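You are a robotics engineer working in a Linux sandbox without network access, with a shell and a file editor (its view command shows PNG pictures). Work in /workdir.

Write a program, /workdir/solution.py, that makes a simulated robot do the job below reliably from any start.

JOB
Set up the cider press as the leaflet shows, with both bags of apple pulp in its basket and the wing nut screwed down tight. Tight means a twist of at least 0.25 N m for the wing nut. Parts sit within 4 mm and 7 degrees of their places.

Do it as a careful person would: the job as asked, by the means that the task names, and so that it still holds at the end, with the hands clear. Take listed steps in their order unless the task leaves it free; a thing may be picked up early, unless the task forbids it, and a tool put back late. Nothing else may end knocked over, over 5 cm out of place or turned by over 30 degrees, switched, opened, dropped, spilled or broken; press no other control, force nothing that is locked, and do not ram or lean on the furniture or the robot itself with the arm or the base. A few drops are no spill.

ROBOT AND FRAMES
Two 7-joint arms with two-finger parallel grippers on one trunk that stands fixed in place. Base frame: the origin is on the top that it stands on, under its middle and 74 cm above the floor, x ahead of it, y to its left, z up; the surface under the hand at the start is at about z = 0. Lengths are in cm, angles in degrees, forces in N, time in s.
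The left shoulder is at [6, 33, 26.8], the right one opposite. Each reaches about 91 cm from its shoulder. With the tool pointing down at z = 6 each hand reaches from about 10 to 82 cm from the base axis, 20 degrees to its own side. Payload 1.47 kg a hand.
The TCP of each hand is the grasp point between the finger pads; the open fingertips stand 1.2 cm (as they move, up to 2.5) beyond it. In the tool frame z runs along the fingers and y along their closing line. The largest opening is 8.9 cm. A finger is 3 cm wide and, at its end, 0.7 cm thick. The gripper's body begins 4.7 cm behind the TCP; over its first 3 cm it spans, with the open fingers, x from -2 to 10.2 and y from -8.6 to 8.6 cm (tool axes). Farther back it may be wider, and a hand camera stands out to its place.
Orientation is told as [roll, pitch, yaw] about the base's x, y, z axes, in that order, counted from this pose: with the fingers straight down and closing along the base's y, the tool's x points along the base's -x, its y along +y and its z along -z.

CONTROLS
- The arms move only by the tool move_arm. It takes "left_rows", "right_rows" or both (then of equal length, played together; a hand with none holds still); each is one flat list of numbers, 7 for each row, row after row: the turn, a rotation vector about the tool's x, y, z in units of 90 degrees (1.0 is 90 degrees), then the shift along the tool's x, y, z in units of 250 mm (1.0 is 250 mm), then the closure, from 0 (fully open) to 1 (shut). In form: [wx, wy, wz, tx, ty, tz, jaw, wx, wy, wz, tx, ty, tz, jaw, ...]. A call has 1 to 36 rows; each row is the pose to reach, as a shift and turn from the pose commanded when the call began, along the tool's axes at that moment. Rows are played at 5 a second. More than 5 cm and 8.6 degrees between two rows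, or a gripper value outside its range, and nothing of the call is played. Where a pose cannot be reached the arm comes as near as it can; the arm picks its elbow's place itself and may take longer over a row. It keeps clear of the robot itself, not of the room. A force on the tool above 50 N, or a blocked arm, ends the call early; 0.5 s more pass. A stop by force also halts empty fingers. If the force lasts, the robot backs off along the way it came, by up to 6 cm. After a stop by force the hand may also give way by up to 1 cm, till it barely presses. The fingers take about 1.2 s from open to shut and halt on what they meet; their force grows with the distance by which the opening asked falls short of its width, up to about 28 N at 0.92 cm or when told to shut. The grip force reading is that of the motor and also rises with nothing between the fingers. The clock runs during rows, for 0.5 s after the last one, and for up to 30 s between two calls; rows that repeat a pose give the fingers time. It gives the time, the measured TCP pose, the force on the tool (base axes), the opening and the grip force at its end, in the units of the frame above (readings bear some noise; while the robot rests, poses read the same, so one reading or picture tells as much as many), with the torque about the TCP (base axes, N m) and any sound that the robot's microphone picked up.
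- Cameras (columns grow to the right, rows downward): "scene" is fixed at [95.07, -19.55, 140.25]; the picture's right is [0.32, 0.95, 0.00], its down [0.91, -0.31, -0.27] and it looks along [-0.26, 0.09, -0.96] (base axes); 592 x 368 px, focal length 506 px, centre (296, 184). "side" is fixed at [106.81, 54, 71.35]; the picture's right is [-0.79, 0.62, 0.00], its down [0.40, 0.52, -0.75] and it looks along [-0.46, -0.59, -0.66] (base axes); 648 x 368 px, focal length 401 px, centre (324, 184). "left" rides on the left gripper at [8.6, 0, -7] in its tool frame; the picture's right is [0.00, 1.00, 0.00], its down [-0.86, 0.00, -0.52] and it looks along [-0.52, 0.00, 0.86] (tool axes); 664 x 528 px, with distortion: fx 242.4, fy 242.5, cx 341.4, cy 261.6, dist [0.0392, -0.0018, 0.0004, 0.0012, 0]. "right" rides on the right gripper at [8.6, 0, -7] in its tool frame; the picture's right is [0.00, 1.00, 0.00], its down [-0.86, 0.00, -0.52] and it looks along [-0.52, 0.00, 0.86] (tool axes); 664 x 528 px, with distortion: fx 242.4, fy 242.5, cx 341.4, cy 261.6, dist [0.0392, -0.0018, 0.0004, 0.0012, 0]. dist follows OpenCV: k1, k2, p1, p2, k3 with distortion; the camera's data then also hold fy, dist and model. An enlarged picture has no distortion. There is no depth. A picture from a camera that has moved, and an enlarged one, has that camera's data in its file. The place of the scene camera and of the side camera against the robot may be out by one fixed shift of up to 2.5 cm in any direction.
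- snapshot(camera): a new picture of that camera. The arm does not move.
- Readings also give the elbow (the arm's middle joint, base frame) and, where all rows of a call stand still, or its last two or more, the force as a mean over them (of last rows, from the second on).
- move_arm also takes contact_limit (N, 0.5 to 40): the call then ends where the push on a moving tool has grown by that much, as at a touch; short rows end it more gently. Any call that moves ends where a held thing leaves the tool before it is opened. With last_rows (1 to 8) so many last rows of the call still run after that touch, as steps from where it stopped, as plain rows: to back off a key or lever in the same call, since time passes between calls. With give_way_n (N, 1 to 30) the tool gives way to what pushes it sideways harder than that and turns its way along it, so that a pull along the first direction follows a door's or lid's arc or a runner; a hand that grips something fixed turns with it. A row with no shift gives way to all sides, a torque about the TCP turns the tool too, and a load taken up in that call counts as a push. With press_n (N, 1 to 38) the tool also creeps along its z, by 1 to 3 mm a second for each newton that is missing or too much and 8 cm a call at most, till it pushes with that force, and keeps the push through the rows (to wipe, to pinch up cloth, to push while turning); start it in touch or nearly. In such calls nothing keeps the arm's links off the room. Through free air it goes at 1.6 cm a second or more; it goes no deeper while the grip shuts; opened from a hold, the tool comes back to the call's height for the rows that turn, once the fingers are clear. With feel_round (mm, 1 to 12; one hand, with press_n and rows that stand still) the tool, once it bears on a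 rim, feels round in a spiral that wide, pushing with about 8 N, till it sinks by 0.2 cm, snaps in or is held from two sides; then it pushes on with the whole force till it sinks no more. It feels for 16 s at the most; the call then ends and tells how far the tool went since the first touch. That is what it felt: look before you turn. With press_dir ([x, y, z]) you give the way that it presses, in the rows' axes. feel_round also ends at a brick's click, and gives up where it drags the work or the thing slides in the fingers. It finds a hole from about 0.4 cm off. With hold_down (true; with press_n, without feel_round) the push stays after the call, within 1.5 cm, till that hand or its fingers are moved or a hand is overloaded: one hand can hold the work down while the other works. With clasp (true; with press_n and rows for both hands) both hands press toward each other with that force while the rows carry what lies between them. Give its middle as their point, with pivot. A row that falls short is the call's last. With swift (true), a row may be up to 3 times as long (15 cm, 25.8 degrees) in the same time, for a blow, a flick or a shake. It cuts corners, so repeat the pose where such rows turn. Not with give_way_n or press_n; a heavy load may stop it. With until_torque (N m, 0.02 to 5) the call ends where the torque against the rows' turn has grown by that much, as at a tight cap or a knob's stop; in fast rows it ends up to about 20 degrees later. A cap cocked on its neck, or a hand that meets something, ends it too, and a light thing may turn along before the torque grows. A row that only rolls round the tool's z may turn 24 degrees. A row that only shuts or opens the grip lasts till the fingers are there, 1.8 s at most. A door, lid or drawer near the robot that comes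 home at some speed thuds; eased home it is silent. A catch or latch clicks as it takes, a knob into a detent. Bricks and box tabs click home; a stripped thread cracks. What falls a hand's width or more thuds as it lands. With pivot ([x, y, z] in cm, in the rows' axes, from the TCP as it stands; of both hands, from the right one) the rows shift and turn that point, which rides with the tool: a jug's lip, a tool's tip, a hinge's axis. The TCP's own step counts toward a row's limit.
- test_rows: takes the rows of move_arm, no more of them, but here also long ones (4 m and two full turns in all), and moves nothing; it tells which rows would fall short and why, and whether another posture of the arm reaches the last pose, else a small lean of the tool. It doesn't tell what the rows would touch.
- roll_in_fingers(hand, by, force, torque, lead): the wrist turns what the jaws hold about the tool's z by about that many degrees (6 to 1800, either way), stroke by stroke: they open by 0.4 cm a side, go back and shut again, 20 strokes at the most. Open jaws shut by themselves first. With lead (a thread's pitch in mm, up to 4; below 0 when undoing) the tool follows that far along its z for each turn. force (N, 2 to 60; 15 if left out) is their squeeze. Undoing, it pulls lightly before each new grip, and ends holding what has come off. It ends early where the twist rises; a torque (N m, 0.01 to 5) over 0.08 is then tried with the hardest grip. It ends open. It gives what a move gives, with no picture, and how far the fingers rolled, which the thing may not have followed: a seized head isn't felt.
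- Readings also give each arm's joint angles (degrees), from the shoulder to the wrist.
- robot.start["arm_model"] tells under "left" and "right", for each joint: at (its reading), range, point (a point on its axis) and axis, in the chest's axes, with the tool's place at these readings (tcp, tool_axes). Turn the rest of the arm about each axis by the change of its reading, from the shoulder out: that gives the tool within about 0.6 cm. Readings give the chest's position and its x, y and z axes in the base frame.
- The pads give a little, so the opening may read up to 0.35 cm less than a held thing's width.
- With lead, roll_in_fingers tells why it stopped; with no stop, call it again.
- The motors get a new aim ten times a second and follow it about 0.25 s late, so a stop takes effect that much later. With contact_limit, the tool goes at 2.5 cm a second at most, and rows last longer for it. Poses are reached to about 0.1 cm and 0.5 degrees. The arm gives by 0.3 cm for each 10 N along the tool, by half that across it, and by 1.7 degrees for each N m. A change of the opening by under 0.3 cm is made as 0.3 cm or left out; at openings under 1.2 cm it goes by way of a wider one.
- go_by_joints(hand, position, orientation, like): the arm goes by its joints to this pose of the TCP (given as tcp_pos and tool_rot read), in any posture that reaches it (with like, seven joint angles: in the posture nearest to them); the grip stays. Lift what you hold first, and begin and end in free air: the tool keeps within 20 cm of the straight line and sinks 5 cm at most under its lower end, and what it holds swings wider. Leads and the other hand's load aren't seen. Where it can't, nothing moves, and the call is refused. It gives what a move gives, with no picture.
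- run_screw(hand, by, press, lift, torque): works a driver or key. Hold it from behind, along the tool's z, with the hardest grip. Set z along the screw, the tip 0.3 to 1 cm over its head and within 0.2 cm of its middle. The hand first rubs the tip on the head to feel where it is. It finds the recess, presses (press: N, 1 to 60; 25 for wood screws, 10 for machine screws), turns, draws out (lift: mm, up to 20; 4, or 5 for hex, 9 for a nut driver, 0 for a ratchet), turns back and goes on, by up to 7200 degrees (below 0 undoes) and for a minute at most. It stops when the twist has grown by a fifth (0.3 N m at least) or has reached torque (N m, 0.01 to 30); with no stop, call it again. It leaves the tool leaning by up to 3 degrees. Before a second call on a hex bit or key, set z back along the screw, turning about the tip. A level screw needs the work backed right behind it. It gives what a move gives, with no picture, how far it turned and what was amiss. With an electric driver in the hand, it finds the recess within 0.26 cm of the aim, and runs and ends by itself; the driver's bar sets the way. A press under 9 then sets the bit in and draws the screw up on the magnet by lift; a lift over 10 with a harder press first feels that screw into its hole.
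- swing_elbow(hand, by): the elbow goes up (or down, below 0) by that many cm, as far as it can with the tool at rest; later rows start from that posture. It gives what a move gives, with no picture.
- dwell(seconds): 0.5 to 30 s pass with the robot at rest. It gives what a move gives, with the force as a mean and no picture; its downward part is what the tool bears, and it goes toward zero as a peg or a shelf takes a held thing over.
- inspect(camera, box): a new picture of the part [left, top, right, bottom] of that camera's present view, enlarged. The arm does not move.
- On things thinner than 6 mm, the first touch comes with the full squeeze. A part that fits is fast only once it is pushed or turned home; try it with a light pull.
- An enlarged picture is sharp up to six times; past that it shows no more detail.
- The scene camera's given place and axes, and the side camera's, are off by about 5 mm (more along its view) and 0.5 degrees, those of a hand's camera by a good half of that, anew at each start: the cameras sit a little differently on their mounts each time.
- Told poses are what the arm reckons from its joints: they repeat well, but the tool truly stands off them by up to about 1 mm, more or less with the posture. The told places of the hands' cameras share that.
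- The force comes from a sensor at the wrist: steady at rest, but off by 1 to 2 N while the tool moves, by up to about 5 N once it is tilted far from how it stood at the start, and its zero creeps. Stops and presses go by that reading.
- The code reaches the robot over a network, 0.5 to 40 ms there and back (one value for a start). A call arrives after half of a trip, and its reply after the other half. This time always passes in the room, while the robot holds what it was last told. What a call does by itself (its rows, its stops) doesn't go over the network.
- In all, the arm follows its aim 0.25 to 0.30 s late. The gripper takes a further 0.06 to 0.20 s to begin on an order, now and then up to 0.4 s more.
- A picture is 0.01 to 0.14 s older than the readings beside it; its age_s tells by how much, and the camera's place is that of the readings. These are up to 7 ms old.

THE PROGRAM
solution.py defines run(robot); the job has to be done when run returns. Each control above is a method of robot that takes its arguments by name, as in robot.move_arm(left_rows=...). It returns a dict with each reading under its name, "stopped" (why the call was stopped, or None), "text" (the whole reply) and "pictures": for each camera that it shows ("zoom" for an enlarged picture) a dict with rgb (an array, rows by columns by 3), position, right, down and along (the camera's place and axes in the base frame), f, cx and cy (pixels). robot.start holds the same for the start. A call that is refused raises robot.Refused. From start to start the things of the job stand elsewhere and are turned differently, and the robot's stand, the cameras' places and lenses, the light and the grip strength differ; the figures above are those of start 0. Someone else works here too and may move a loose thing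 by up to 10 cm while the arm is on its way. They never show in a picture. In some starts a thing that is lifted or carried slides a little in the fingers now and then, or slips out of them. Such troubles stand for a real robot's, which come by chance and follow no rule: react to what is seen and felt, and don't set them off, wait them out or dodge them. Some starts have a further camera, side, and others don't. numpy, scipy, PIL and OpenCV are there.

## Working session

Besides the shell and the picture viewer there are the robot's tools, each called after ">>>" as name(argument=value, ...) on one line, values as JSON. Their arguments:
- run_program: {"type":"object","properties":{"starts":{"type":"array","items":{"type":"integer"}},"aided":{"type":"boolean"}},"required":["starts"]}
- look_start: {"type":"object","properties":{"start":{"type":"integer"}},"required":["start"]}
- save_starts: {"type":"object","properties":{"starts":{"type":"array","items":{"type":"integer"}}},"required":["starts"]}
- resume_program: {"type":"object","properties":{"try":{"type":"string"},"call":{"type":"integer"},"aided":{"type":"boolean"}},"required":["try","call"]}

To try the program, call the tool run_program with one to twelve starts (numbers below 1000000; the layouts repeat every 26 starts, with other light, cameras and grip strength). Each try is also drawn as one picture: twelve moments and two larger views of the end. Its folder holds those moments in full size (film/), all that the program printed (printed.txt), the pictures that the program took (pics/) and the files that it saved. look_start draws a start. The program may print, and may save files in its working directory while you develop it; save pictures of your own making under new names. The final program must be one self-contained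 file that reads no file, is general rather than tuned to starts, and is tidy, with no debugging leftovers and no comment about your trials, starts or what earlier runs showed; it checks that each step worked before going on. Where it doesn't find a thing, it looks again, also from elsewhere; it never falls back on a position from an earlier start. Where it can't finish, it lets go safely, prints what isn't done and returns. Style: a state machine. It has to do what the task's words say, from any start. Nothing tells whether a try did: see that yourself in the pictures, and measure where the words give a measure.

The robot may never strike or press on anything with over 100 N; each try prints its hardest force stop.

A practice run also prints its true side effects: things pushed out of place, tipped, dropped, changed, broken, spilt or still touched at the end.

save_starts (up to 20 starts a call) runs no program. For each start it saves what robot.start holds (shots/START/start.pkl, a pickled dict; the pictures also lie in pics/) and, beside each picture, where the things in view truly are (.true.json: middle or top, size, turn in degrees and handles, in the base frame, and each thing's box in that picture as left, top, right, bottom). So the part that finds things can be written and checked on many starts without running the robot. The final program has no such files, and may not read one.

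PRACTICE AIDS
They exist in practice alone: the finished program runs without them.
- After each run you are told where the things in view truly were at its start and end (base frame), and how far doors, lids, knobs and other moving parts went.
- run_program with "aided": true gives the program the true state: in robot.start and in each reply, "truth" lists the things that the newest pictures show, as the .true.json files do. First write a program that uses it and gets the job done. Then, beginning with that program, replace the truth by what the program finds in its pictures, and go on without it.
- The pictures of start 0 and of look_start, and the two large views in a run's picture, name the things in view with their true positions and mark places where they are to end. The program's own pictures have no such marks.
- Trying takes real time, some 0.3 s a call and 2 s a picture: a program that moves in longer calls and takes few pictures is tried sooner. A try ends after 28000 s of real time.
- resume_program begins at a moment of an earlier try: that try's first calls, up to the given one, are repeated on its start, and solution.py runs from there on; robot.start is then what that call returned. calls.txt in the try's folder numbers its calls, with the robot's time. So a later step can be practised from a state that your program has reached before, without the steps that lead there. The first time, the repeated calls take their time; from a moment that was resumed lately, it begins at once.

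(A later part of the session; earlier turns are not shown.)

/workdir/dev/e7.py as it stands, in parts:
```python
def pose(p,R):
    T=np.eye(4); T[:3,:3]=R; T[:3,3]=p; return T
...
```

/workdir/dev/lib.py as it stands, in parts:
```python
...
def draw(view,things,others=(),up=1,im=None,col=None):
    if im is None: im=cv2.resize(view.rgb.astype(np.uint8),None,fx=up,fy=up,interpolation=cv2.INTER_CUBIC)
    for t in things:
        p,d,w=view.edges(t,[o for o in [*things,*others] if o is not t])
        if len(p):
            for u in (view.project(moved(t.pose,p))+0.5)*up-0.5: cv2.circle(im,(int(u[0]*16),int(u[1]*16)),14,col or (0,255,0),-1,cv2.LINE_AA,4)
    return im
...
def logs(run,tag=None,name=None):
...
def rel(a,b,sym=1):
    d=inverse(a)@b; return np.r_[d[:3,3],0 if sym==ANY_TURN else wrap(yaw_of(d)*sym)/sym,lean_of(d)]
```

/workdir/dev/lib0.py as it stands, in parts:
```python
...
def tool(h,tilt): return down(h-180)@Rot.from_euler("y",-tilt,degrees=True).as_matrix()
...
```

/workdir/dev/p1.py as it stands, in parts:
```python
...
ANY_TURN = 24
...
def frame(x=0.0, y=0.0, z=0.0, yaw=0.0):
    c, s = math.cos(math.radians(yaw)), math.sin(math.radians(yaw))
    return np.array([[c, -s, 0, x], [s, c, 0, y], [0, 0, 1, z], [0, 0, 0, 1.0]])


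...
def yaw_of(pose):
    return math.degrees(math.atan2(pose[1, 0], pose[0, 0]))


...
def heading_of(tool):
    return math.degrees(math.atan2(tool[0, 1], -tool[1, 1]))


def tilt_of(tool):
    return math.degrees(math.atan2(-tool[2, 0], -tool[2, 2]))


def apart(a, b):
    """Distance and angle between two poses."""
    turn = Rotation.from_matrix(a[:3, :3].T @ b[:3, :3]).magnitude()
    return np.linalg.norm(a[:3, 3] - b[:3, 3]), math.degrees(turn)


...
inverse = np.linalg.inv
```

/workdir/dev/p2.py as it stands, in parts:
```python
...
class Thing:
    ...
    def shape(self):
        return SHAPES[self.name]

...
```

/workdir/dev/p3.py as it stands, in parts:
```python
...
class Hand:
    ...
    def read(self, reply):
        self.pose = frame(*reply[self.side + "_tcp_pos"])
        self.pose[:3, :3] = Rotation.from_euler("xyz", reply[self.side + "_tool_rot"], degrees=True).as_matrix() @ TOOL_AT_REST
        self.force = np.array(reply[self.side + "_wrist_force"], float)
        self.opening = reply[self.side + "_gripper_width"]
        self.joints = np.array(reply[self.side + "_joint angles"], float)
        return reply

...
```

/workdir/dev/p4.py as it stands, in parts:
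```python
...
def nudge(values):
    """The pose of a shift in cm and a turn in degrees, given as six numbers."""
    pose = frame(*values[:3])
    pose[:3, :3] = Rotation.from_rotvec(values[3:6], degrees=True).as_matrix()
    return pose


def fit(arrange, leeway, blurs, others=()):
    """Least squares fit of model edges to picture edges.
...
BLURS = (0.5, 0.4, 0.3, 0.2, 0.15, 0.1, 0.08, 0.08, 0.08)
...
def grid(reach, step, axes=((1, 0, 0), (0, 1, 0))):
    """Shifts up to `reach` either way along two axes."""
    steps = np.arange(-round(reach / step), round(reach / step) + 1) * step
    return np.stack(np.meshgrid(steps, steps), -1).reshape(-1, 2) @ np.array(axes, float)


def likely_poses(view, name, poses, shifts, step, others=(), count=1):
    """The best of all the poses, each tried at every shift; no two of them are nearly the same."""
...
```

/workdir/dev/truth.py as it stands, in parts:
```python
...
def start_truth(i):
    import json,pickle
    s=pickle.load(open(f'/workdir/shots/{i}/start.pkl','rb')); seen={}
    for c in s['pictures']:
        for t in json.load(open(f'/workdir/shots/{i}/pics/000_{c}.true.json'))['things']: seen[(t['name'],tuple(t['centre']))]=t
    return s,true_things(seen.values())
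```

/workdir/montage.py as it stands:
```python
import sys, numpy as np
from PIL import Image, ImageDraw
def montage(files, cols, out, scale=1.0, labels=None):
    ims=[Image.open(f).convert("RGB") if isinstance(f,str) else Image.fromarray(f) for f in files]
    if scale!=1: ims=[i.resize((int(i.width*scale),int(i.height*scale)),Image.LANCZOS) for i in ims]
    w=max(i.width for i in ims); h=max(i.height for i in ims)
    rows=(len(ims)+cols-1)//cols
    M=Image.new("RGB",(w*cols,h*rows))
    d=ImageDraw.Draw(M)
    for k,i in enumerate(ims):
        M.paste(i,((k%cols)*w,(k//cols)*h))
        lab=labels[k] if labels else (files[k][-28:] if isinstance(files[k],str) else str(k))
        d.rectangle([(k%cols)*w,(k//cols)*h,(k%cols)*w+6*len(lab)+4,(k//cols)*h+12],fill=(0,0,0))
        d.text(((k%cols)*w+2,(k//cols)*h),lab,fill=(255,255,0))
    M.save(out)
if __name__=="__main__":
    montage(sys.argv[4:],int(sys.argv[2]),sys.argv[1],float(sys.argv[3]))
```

```bash
cd /workdir && sed -n '334,425p' runs/029_start52/printed.txt | cut -c1-160 | grep -v "^\["; cat dev/sheet.py | head -30; ls v | tr '\n' ' '
```

```text
   PLAN half-moon plate left cost 4.6 at [54.11 31.27  0.5 ] h -79 t -22 put h -88 (0, 0, 12.1, 0)
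    sight   half-moon plate    m 0.81 | moved -0.03  0.02  0.06 y  0.0 t 0.4 | err -0.21  0.09  0.16 y  0.2 tilt 0/0
      width 1.6
    load    half-moon plate    m 0.80 | moved -0.17  0.01  0.05 y -0.4 t 0.4 | err -0.12  0.13  0.14 y  0.1 tilt 0/0
    load    half-moon plate    m 0.78 | moved -0.06 -0.01  0.03 y -0.1 t 0.1 | err -0.19  0.08  0.15 y -0.6 tilt 0/0
    press   pan                m 0.59 | moved -0.03  0.06  0.00 y -0.1 t 0.0 | err -0.13  0.10  0.00 y  0.4 tilt 0/0
      lower 9.2 (0, 0) False left 9.16 [-0.1  1.1 -0.5]
      lower 3.2 (0, 0) False left 3.11 [ 0.3  1.1 -0.4]
    load    half-moon plate    m 0.82 | moved  0.01 -0.02  0.06 y  0.2 t 0.2 | err -0.22  0.12  0.17 y -0.3 tilt 0/0
      lower 1.3453183490419558 (0, 0) True left 2.01 [0.  1.2 0.1]
    load    half-moon plate    m 0.83 | moved -0.01 -0.01 -0.01 y -0.0 t 0.2 | err -0.13  0.07  0.20 y  0.1 tilt 1/0
      lower 1.3453183490419558 [0.17 0.  ] True left 1.92 [ 0.   1.1 -0.3]
    load    half-moon plate    m 0.84 | moved -0.02  0.00  0.03 y -0.2 t 0.3 | err -0.12 -0.00  0.15 y  0.4 tilt 1/0
      lower 1.3453183490419558 [0.   0.17] True left 2.55 [0.4 0.7 0.7]
    load    half-moon plate    m 0.82 | moved  0.02  0.04 -0.01 y -0.0 t 0.4 | err -0.14  0.05  0.14 y  0.4 tilt 1/1
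      lower 1.3453183490419558 [-0.17  0.  ] True left 1.93 [-0.3  1.4  0.9]
    load    half-moon plate    m 0.82 | moved -0.03 -0.02  0.00 y -0.0 t 0.3 | err -0.18  0.07  0.13 y  0.3 tilt 1/0
      lower 1.3453183490419558 [-0.   -0.17] True left 1.92 [0.1 1.  1.1]
    load    half-moon plate    m 0.86 | moved -0.01 -0.02  0.04 y -0.0 t 0.2 | err -0.21  0.03  0.16 y  0.3 tilt 1/1
      lower 1.3453183490419558 [0.29 0.16] False left 1.31 [ 0.2  1.2 -0.7]
    press   pan                m 0.63 | moved  0.01 -0.04  0.00 y  0.1 t 0.0 | err -0.12  0.06  0.00 y  0.5 tilt 0/0
    verify  half-moon plate    m 0.73 | moved  0.30  0.16  0.15 y  1.8 t 0.1 | err -0.19  0.04  0.15 y -0.7 tilt 0/0 | TRUE  0.37  0.20  0.00 y  3.0
   PLAN block right cost 5.6 at [ 59.6  -26.8    0.37] h -5 t -12 put h 1 (0, 2.4, 14.9, 0)
    sight   block              m 0.94 | moved -0.03 -0.03 -0.06 y -0.1 t 0.0 | err -0.14  0.06 -0.09 y  0.4 tilt 0/0
      width 2.6
    load    block              m 0.97 | moved -0.09  0.02 -0.04 y  0.0 t 0.4 | err -0.11  0.04 -0.09 y  0.2 tilt 0/1
    load    block              m 0.89 | moved  0.02  0.02  0.01 y  0.1 t 0.1 | err -0.11  0.01 -0.12 y  0.6 tilt 1/0
    press   pan                m 0.62 | moved  0.07 -0.01  0.00 y  0.1 t 0.0 | err -0.05  0.05  0.00 y  0.6 tilt 0/0
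      lower 6.3999999999999995 (0, 0) False left 6.44 [-0.2 -0.5 -0.6]
      lower 1.5 (0, 0) False left 1.42 [ 0.  -0.4 -0.5]
    load    block              m 0.86 | moved -0.08 -0.00 -0.06 y -0.1 t 0.1 | err -0.14  0.02 -0.15 y  0.5 tilt 0/0
      lower -0.5 (0, 0) True left -0.20 [-0.6 -0.5  1. ]
    press   pan                m 0.65 | moved -0.01  0.02  0.00 y -0.1 t 0.0 | err -0.06  0.08  0.00 y  0.5 tilt 0/0
    verify  block              m 0.79 | moved  0.09  0.14 -0.13 y -0.0 t 1.8 | err -0.06  0.11 -0.13 y  0.5 tilt 0/2 | TRUE  0.05  0.11 -0.00 y  0.0
   PLAN block right cost 7.6 at [ 60.03 -20.84   0.36] h -5 t -0 put h -178 (0, -2.4, 14.9, 0)
    sight   block              m 0.92 | moved  0.09  0.00 -0.08 y  0.0 t 0.2 | err -0.16  0.05 -0.12 y  0.5 tilt 0/0
      width 2.6
    load    block              m 0.95 | moved  0.09 -0.03 -0.03 y -0.0 t 0.7 | err -0.32  0.02 -0.20 y -0.2 tilt 0/1
    load    block              m 0.80 | moved -0.23  0.01 -0.92 y  0.3 t10.8 | err  0.01  0.02 -0.95 y -0.2 tilt 4/11
    press   pan                m 0.80 | moved  0.02 -0.02  0.00 y -0.1 t 0.0 | err -0.04  0.06  0.00 y  0.4 tilt 0/0
      lower 6.3999999999999995 (0, 0) False left 6.37 [ 0.  -0.6 -0.8]
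      lower 1.5 (0, 0) False left 1.48 [-0.1 -0.4 -0.5]
    load    block              m 0.69 | moved -0.02 -0.00 -0.02 y -0.1 t 0.3 | err  0.45  0.00 -0.94 y  0.4 tilt 15/1
      lower -0.5 (0, 0) True left 1.49 [-1.4 -1.4  0.2]
    load    block              m 0.68 | moved -0.02 -0.02  0.09 y -0.1 t 0.3 | err  0.43 -0.02 -0.82 y  0.0 tilt 14/0
      lower -0.5 [0.17 0.  ] True left 1.45 [-0.5 -1.6  0.2]
    load    block              m 0.84 | moved  0.39  0.04  0.39 y  0.2 t12.7 | err  0.03 -0.05 -0.45 y  0.6 tilt 14/12
      lower -0.5 [0.   0.17] False left -0.31 [ 0.4 -0.7  0.9]
    press   pan                m 0.30 | moved  0.13  0.27  0.00 y -0.0 t 0.0 | err -0.13 -0.16  0.00 y  0.4 tilt 0/0
    verify  block              m 0.73 | moved -0.25 -0.03 -0.09 y -0.3 t 0.1 | err  0.05 -0.02 -0.09 y  0.1 tilt 0/0 | TRUE -0.44 -0.48 -0.00 y  0.0
   PLAN thrust plate left cost 3.4 at [63.59 14.43  0.35] h -0 t -0 put h 1 (0, 0, 17.5, 0)
    sight   thrust plate       m 0.83 | moved  0.03 -0.01  0.02 y  0.0 t 0.3 | err -0.18  0.04 -0.03 y  0.0 tilt 0/0
      width 2.96
    load    thrust plate       m 0.82 | moved -0.06  0.02 -0.15 y  0.0 t 0.2 | err -0.16  0.04 -0.00 y  0.0 tilt 0/0
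    load    thrust plate       m 0.81 | moved -0.02  0.02  0.00 y  0.0 t 0.0 | err -0.21  0.00  0.02 y  0.0 tilt 0/0
    press   pan                m 0.33 | moved -0.18  0.04  0.00 y  1.4 t 0.0 | err -0.43 -0.40  0.00 y  1.8 tilt 0/0
Setback in 'carry': the press is not where it was.
    pan     pan rim            m 0.40 | err  0.05  0.03  0.00 y  0.0 tilt 0/0
    press   pan                m 0.31 | moved -0.14  0.07  0.00 y  0.1 t 0.0 | err -0.39 -0.37  0.00 y  0.5 tilt 0/0
    cal     pan rim            m 0.60 | err -0.15 -0.01  0.00 y  0.0 tilt 0/0
    cal     pan                m 0.58 | err -0.15 -0.01  0.00 y  0.2 tilt 0/0
    sight   wing nut           m 0.87 | moved -0.28 -0.04  0.02 y  0.1 t 0.1 | err  0.06  0.08  0.02 y  0.0 tilt 0/0
    sight   washer with holder m 0.82 | moved  0.07 -0.16  0.00 y  0.0 t 0.0 | err -0.11  0.09  0.00 y  0.0 tilt 0/0
    sight   thrust plate       m 0.85 | moved  0.02 -0.07 -0.11 y  0.0 t 0.2 | err -0.11  0.14 -0.11 y  0.0 tilt 0/0
   PLAN thrust plate left cost 3.4 at [63.77 14.42  0.29] h -0 t -0 put h 1 (0, 0, 17.5, 0)
import pickle,sys,cv2
sys.path.insert(0,"/workdir")
from montage import montage
log=pickle.load(open(sys.argv[1],"rb")); log=[l for l in log if any(k in l["tag"] for k in sys.argv[2].split(","))]
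cols=int(sys.argv[3]) if len(sys.argv)>3 else 4
W=1800//cols; H=int(W*.795)
def fit(im):
    w=int(im.shape[1]*H/im.shape[0]); im=cv2.resize(im,(w,H),interpolation=cv2.INTER_AREA); a=max(0,(w-W)//2); return im[:,a:a+W]
montage([fit(l["cam"]["rgb"]) for l in log],cols,"/workdir/v/a.png",1,[l["tag"] for l in log])
a.png b.png c.png d.png m.png m2.png 
```

```bash
cd /workdir && cat > dev/t22.py <<'EOF'
exec(open('/workdir/dev/lib.py').read())
L=[e for e in logs("029_start52",("load",),"block")]
ims=[]
for e in L[3:8]:
    V=e["view"]; im=draw(V,[e["thing"]],e["others"]); im=draw(V,[Thing("block",e["before"])],e["others"],im=im,col=(255,0,0)); ims.append(im)
    print(e["match"],e["true"].pose[:3,3],e["true"].tilt,e["after"][:3,3],e["before"][:3,3], V.screens[0][0][:3,3], heading_of(V.screens[0][0]), tilt_of(V.screens[0][0]))
montage(ims,3,"/workdir/v/a.png",1)
EOF
python dev/t22.py
```

```text
0.9497073032724246 [ 60.1 -20.8   4.4] 0 [ 59.78 -20.76   4.2 ] [ 59.87 -20.79   4.23] [ 62.66 -21.     7.71] -4.2 -0.0
0.8042823070795269 [52.9 -6.4 23.5] 4 [52.89 -6.42 22.55] [53.12 -6.42 23.47] [50.28 -6.47 27.02] -178.50000000000003 -0.7
0.6883498930723934 [53.5 -6.3 17.3] 15 [53.05 -6.31 16.36] [53.07 -6.31 16.38] [51.37 -6.32 21.27] -178.77955037491978 -11.800017468543
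0.6820830713141183 [53.6 -5.7 17.3] 14 [53.17 -5.69 16.48] [53.19 -5.67 16.39] [51.44 -5.66 21.27] -179.04275679731367 -11.000147109272264
0.8429576749485783 [53.6 -5.9 17.2] 14 [53.57 -5.85 16.75] [53.18 -5.9  16.35] [51.42 -5.91 21.13] -178.60000000000002 -10.7
```

View /workdir/v/a.png

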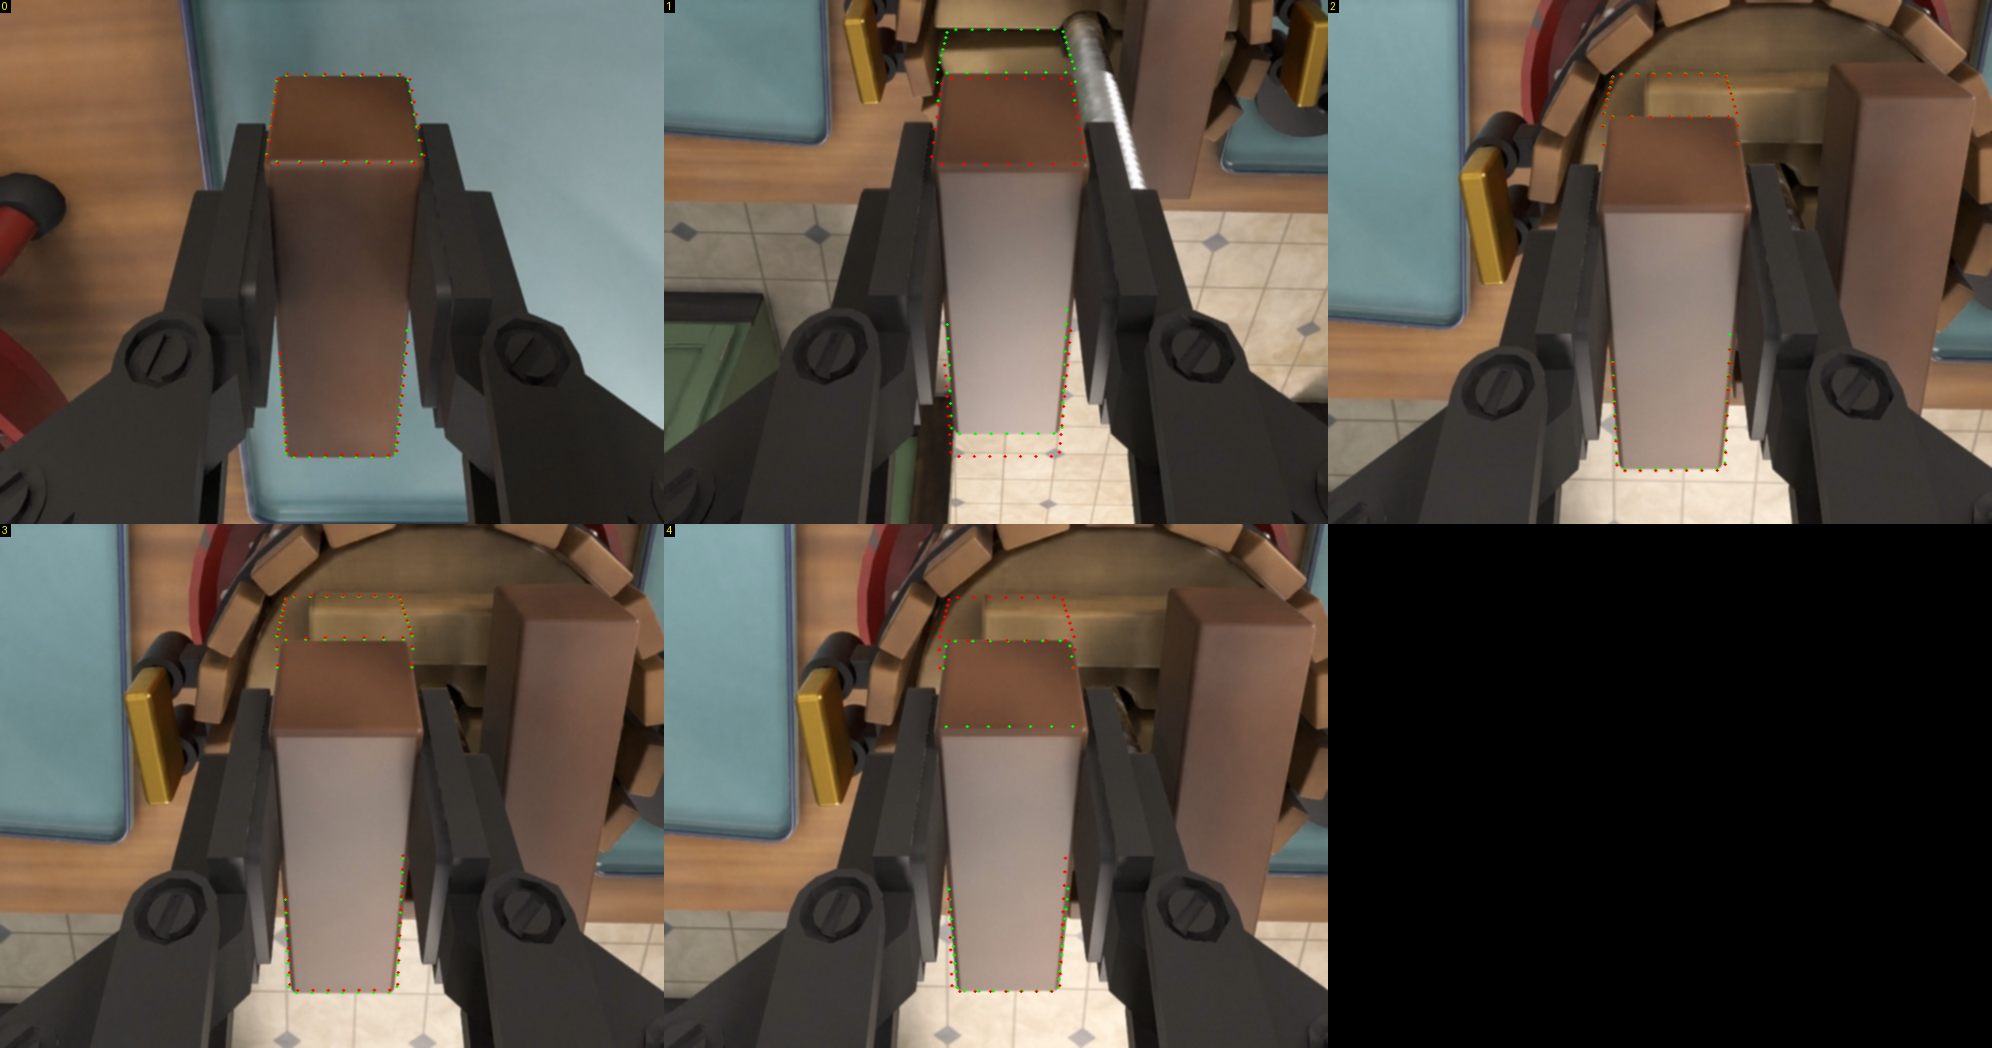

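```bash
cd /workdir && cat > dev/t23.py <<'EOF'
exec(open('/workdir/dev/lib.py').read())
import collections
def new(view, thing, tool, others, A=0.03, B=0.02, C=0.008, N=4):
    expected, pads = thing.pose, tool @ frame(z=1.5)
    turned = [pads @ nudge([0, 0, 0, 0, turn, 0]) @ inverse(pads) @ expected for turn in np.arange(-8, 9, 2)]
    shifts = grid(1.8, 0.2, pads[:3, [0, 2]].T)
    shifts = shifts[(shifts[:, 2] < 0.5) & (np.hypot(*shifts[:, :2].T) < 1.3)]
    results = []
    for k, start in enumerate([expected, expected] + likely_poses(view, thing.name, turned, shifts, 0.12, others, N)):
        def arrange(values):
            thing.pose = pads @ nudge(values) @ inverse(pads) @ start
            return [(view, thing)]
        match = fit(arrange, (0.3, 0.1, 0.3, 0.5, 2.5, 1.5) if k else (0.15, 0.1, 0.08, 0.3, 0.8, 1), BLURS[3:], others)[1]
        gap, turn = apart(thing.pose @ inverse(expected) @ pads, pads)
        results.append((match - A * (k > 0) - B * gap - C * turn, match, thing.pose))
    _, match, thing.pose = max(results, key=lambda result: result[0])
    return match
if __name__=="__main__":
  rng=np.random.default_rng(0); S=collections.defaultdict(list)
  L=logs("029_start52",("load",))[6:]+logs("029_start53",("load",))
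  seen=collections.Counter()
  for e in L:
    if e["true"] is None or e["true"].tilt>1: continue
    key=(e["name"],round(e["after"][2,3]/4)); seen[key]+=1
    if seen[key]>2: continue
    V=e["view"]; tool=V.screens[0][0]; oth=e["others"]; sym=e["thing"].shape.symmetry
    T=e["true"].pose.copy(); 
    if e["name"]=="washer": sym=ANY_TURN
    if sym>1: T=T@frame(yaw=yaw_of(inverse(T)@e["after"]) if sym==ANY_TURN else 180*(abs(yaw_of(inverse(T)@e["after"]))>90))
    out=[]
    for trial in range(3):
        pads=tool@frame(z=1.5); 
        P=frame(*rng.normal(0,.06,2),0)@T
        if trial: P=frame(z=rng.uniform(.3,1.6))@pads@nudge([rng.normal(0,.2),0,0,0,rng.choice([-1,1])*rng.uniform(2,6),0])@inverse(pads)@P
        for nm,f in (("old",locate_in_jaws),("new",new)):
            t=Thing(e["name"],P); m=f(V,t,tool,oth); r=rel(T,t.pose,sym); S[nm,trial>0,e["name"]].append(np.r_[np.hypot(*r[:2]),abs(r[2]),r[4],m])
  for k in sorted(S,key=lambda k:(k[2],k[1],k[0])): a=np.array(S[k]); print(k,len(a),"med",np.median(a,0),"max",a.max(0)[:3])
  for e in logs("029_start52",("load",),"block")[4:6]+logs("029_start53",("load",),"washer"):
    t=Thing(e["name"],e["before"]); m=new(e["view"],t,e["view"].screens[0][0],e["others"]); print(e["name"],m,rel(e["true"].pose,t.pose,2),e["true"].tilt)
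EOF
time python dev/t23.py
```

```text
('new', False, 'bag') 6 med [0.19 0.03 0.32 0.77] max [0.5  0.18 1.06]
('old', False, 'bag') 6 med [0.27 0.07 0.63 0.78] max [0.92 0.37 1.94]
('new', True, 'bag') 12 med [0.25 0.06 0.7  0.8 ] max [1.4  0.56 2.22]
('old', True, 'bag') 12 med [0.25 0.08 0.83 0.76] max [1.2  0.48 1.8 ]
('new', False, 'basket half') 6 med [0.14 0.04 0.22 0.73] max [0.15 0.05 0.46]
('old', False, 'basket half') 6 med [0.16 0.08 0.45 0.73] max [0.17 0.13 0.77]
('new', True, 'basket half') 12 med [0.15 0.09 0.52 0.73] max [0.23 0.22 1.34]
('old', True, 'basket half') 12 med [0.15 0.07 0.43 0.72] max [0.24 0.15 1.16]
('new', False, 'block') 6 med [0.08 0.03 0.12 0.87] max [0.22 0.12 0.62]
('old', False, 'block') 6 med [0.12 0.11 0.25 0.9 ] max [0.3  0.17 0.9 ]
('new', True, 'block') 12 med [0.17 0.17 1.63 0.88] max [0.48 0.33 4.36]
('old', True, 'block') 12 med [0.17 0.17 1.3  0.83] max [0.36 0.45 4.84]
('new', False, 'drain plate') 5 med [0.05 0.05 0.21 0.85] max [0.15 0.06 0.41]
('old', False, 'drain plate') 5 med [0.09 0.04 0.21 0.85] max [0.13 0.18 1.02]
('new', True, 'drain plate') 10 med [0.07 0.03 0.27 0.86] max [0.11 0.18 1.07]
('old', True, 'drain plate') 10 med [0.05 0.03 0.24 0.84] max [0.08 0.18 1.12]
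('new', False, 'half-moon plate') 7 med [0.18 0.04 0.09 0.76] max [0.24 0.16 0.29]
('old', False, 'half-moon plate') 7 med [0.18 0.13 0.35 0.77] max [0.24 0.2  0.77]
('new', True, 'half-moon plate') 14 med [0.19 0.12 1.08 0.76] max [0.51 1.21 3.67]
('old', True, 'half-moon plate') 14 med [0.19 0.14 1.2  0.74] max [1.58 1.74 8.68]
('new', False, 'staple') 4 med [0.09 0.01 0.04 0.85] max [0.14 0.03 0.27]
('old', False, 'staple') 4 med [0.14 0.05 0.11 0.88] max [0.14 0.07 0.53]
('new', True, 'staple') 8 med [0.07 0.12 1.13 0.8 ] max [0.29 0.26 9.23]
('old', True, 'staple') 8 med [0.19 0.15 0.98 0.81] max [ 0.67  1.13 18.01]
('new', False, 'thrust plate') 6 med [0.12 0.01 0.06 0.78] max [0.21 0.04 0.11]
('old', False, 'thrust plate') 6 med [0.16 0.02 0.12 0.79] max [0.21 0.13 0.47]
('new', True, 'thrust plate') 12 med [0.18 0.07 0.24 0.8 ] max [0.22 0.14 1.18]
('old', True, 'thrust plate') 12 med [0.17 0.02 0.18 0.78] max [0.23 0.13 0.64]
('new', False, 'washer') 3 med [0.07 0.   0.01 0.92] max [0.14 0.01 0.04]
('old', False, 'washer') 3 med [0.07 0.04 0.14 0.92] max [0.18 0.05 0.21]
('new', True, 'washer') 6 med [0.23 0.37 4.44 0.9 ] max [0.35 0.49 5.45]
('old', True, 'washer') 6 med [0.11 0.21 4.28 0.88] max [0.36 0.38 5.08]
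('new', False, 'wing nut') 4 med [0.1  0.02 0.1  0.76] max [0.14 0.03 0.15]
('old', False, 'wing nut') 4 med [0.11 0.05 0.41 0.77] max [0.2  0.12 0.83]
('new', True, 'wing nut') 8 med [0.18 0.08 0.53 0.77] max [0.39 0.29 1.26]
('old', True, 'wing nut') 8 med [0.12 0.06 0.58 0.76] max [0.36 0.27 0.93]
block 0.761113065181851 [ 0.11 -0.   -0.5  -0.29  2.27] 4
block 0.682487061611981 [ 0.44  0.   -0.93  0.45  0.39] 15
washer 0.9175194635693724 [0.07 0.03 0.07 0.37 0.26] 0
washer 0.9099051551904015 [ 0.11  0.01 -0.   -0.26  0.29] 3
washer 0.9162161393663415 [ 0.01 -0.05 -0.15  0.19  0.36] 0
real	0m51.583s
user	1m6.540s
sys	0m1.385s
```

```bash
cd /workdir && cat > dev/t24.py <<'EOF'
exec(open('/workdir/dev/lib.py').read())
for i in range(13):
    s,ts=start_truth(i); d={t.name:t for t in ts}
    print(i,*["%s %s y%.0f"%(n,d[n].pose[:2,3].round(0),yaw_of(d[n].pose)) for n in ("pan","leaflet","drain plate","wing nut","staple") if n in d], list(s["pictures"]))
EOF
python dev/t24.py; python - <<'EOF'
import sys; sys.path.insert(0,'/workdir')
import cv2
from montage import montage
montage([cv2.imread(f'/workdir/shots/{i}/pics/000_scene.png')[...,::-1] for i in (5,11,3,7)],2,'/workdir/v/a.png',1.4)
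EOF
```

```text
0 pan [53. -3.] y1 leaflet [20.  4.] y2 drain plate [ 44. -23.] y85 wing nut [64. 34.] y90 staple [ 63. -37.] y-5 ['scene', 'right', 'left', 'side']
1 pan [51.  7.] y4 leaflet [21. -6.] y1 drain plate [ 41. -13.] y88 wing nut [64. 44.] y90 staple [ 61. -26.] y-2 ['scene', 'right', 'left', 'side']
2 pan [52. 12.] y1 leaflet [20.  2.] y-10 drain plate [47. -7.] y173 wing nut [64. 50.] y92 staple [ 66. -19.] y2 ['scene', 'right', 'left', 'side']
3 pan [47. -4.] y-3 leaflet [19. -2.] y2 drain plate [ 46. -23.] y91 wing nut [64. 34.] y90 staple [ 67. -35.] y1 ['scene', 'right', 'left', 'side']
4 pan [54. 17.] y0 leaflet [18.  5.] y-5 drain plate [40. -4.] y94 wing nut [64. 54.] y90 staple [ 62. -15.] y4 ['scene', 'right', 'left', 'side']
5 pan [54.  0.] y47 leaflet [ 49. -19.] y59 drain plate [ 62. -21.] y147 wing nut [35. 33.] y136 staple [ 84. -11.] y57 ['scene', 'right', 'left', 'side']
6 pan [52. -2.] y-4 drain plate [ 45. -23.] y87 wing nut [64. 34.] y90 staple [ 64. -37.] y-3 ['scene', 'right', 'left', 'side']
7 pan [51.  3.] y0 leaflet [20.  4.] y-13 drain plate [ 47. -21.] y92 wing nut [64. 40.] y90 staple [ 68. -33.] y2 ['scene', 'right', 'left', 'side']
8 pan [54.  7.] y-1 drain plate [ 46. -15.] y91 wing nut [64. 44.] y90 staple [ 67. -27.] y1 ['scene', 'right', 'left', 'side']
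9 pan [ 52. -14.] y0 drain plate [ 46. -33.] y88 wing nut [63. 24.] y89 staple [ 66. -46.] y-2 ['scene', 'right', 'left', 'side']
10 pan [54.  2.] y2 leaflet [20.  6.] y-3 drain plate [ 41. -20.] y93 wing nut [64. 40.] y90 staple [ 62. -31.] y3 ['scene', 'right', 'left', 'side']
11 pan [46. -1.] y45 drain plate [ 56. -21.] y128 wing nut [28. 35.] y135 staple [ 80. -19.] y38 ['scene', 'right', 'left', 'side']
12 pan [48.  8.] y-3 leaflet [17. -4.] y-3 drain plate [ 42. -15.] y98 wing nut [64. 44.] y90 staple [ 64. -25.] y8 ['scene', 'right', 'left', 'side']
```

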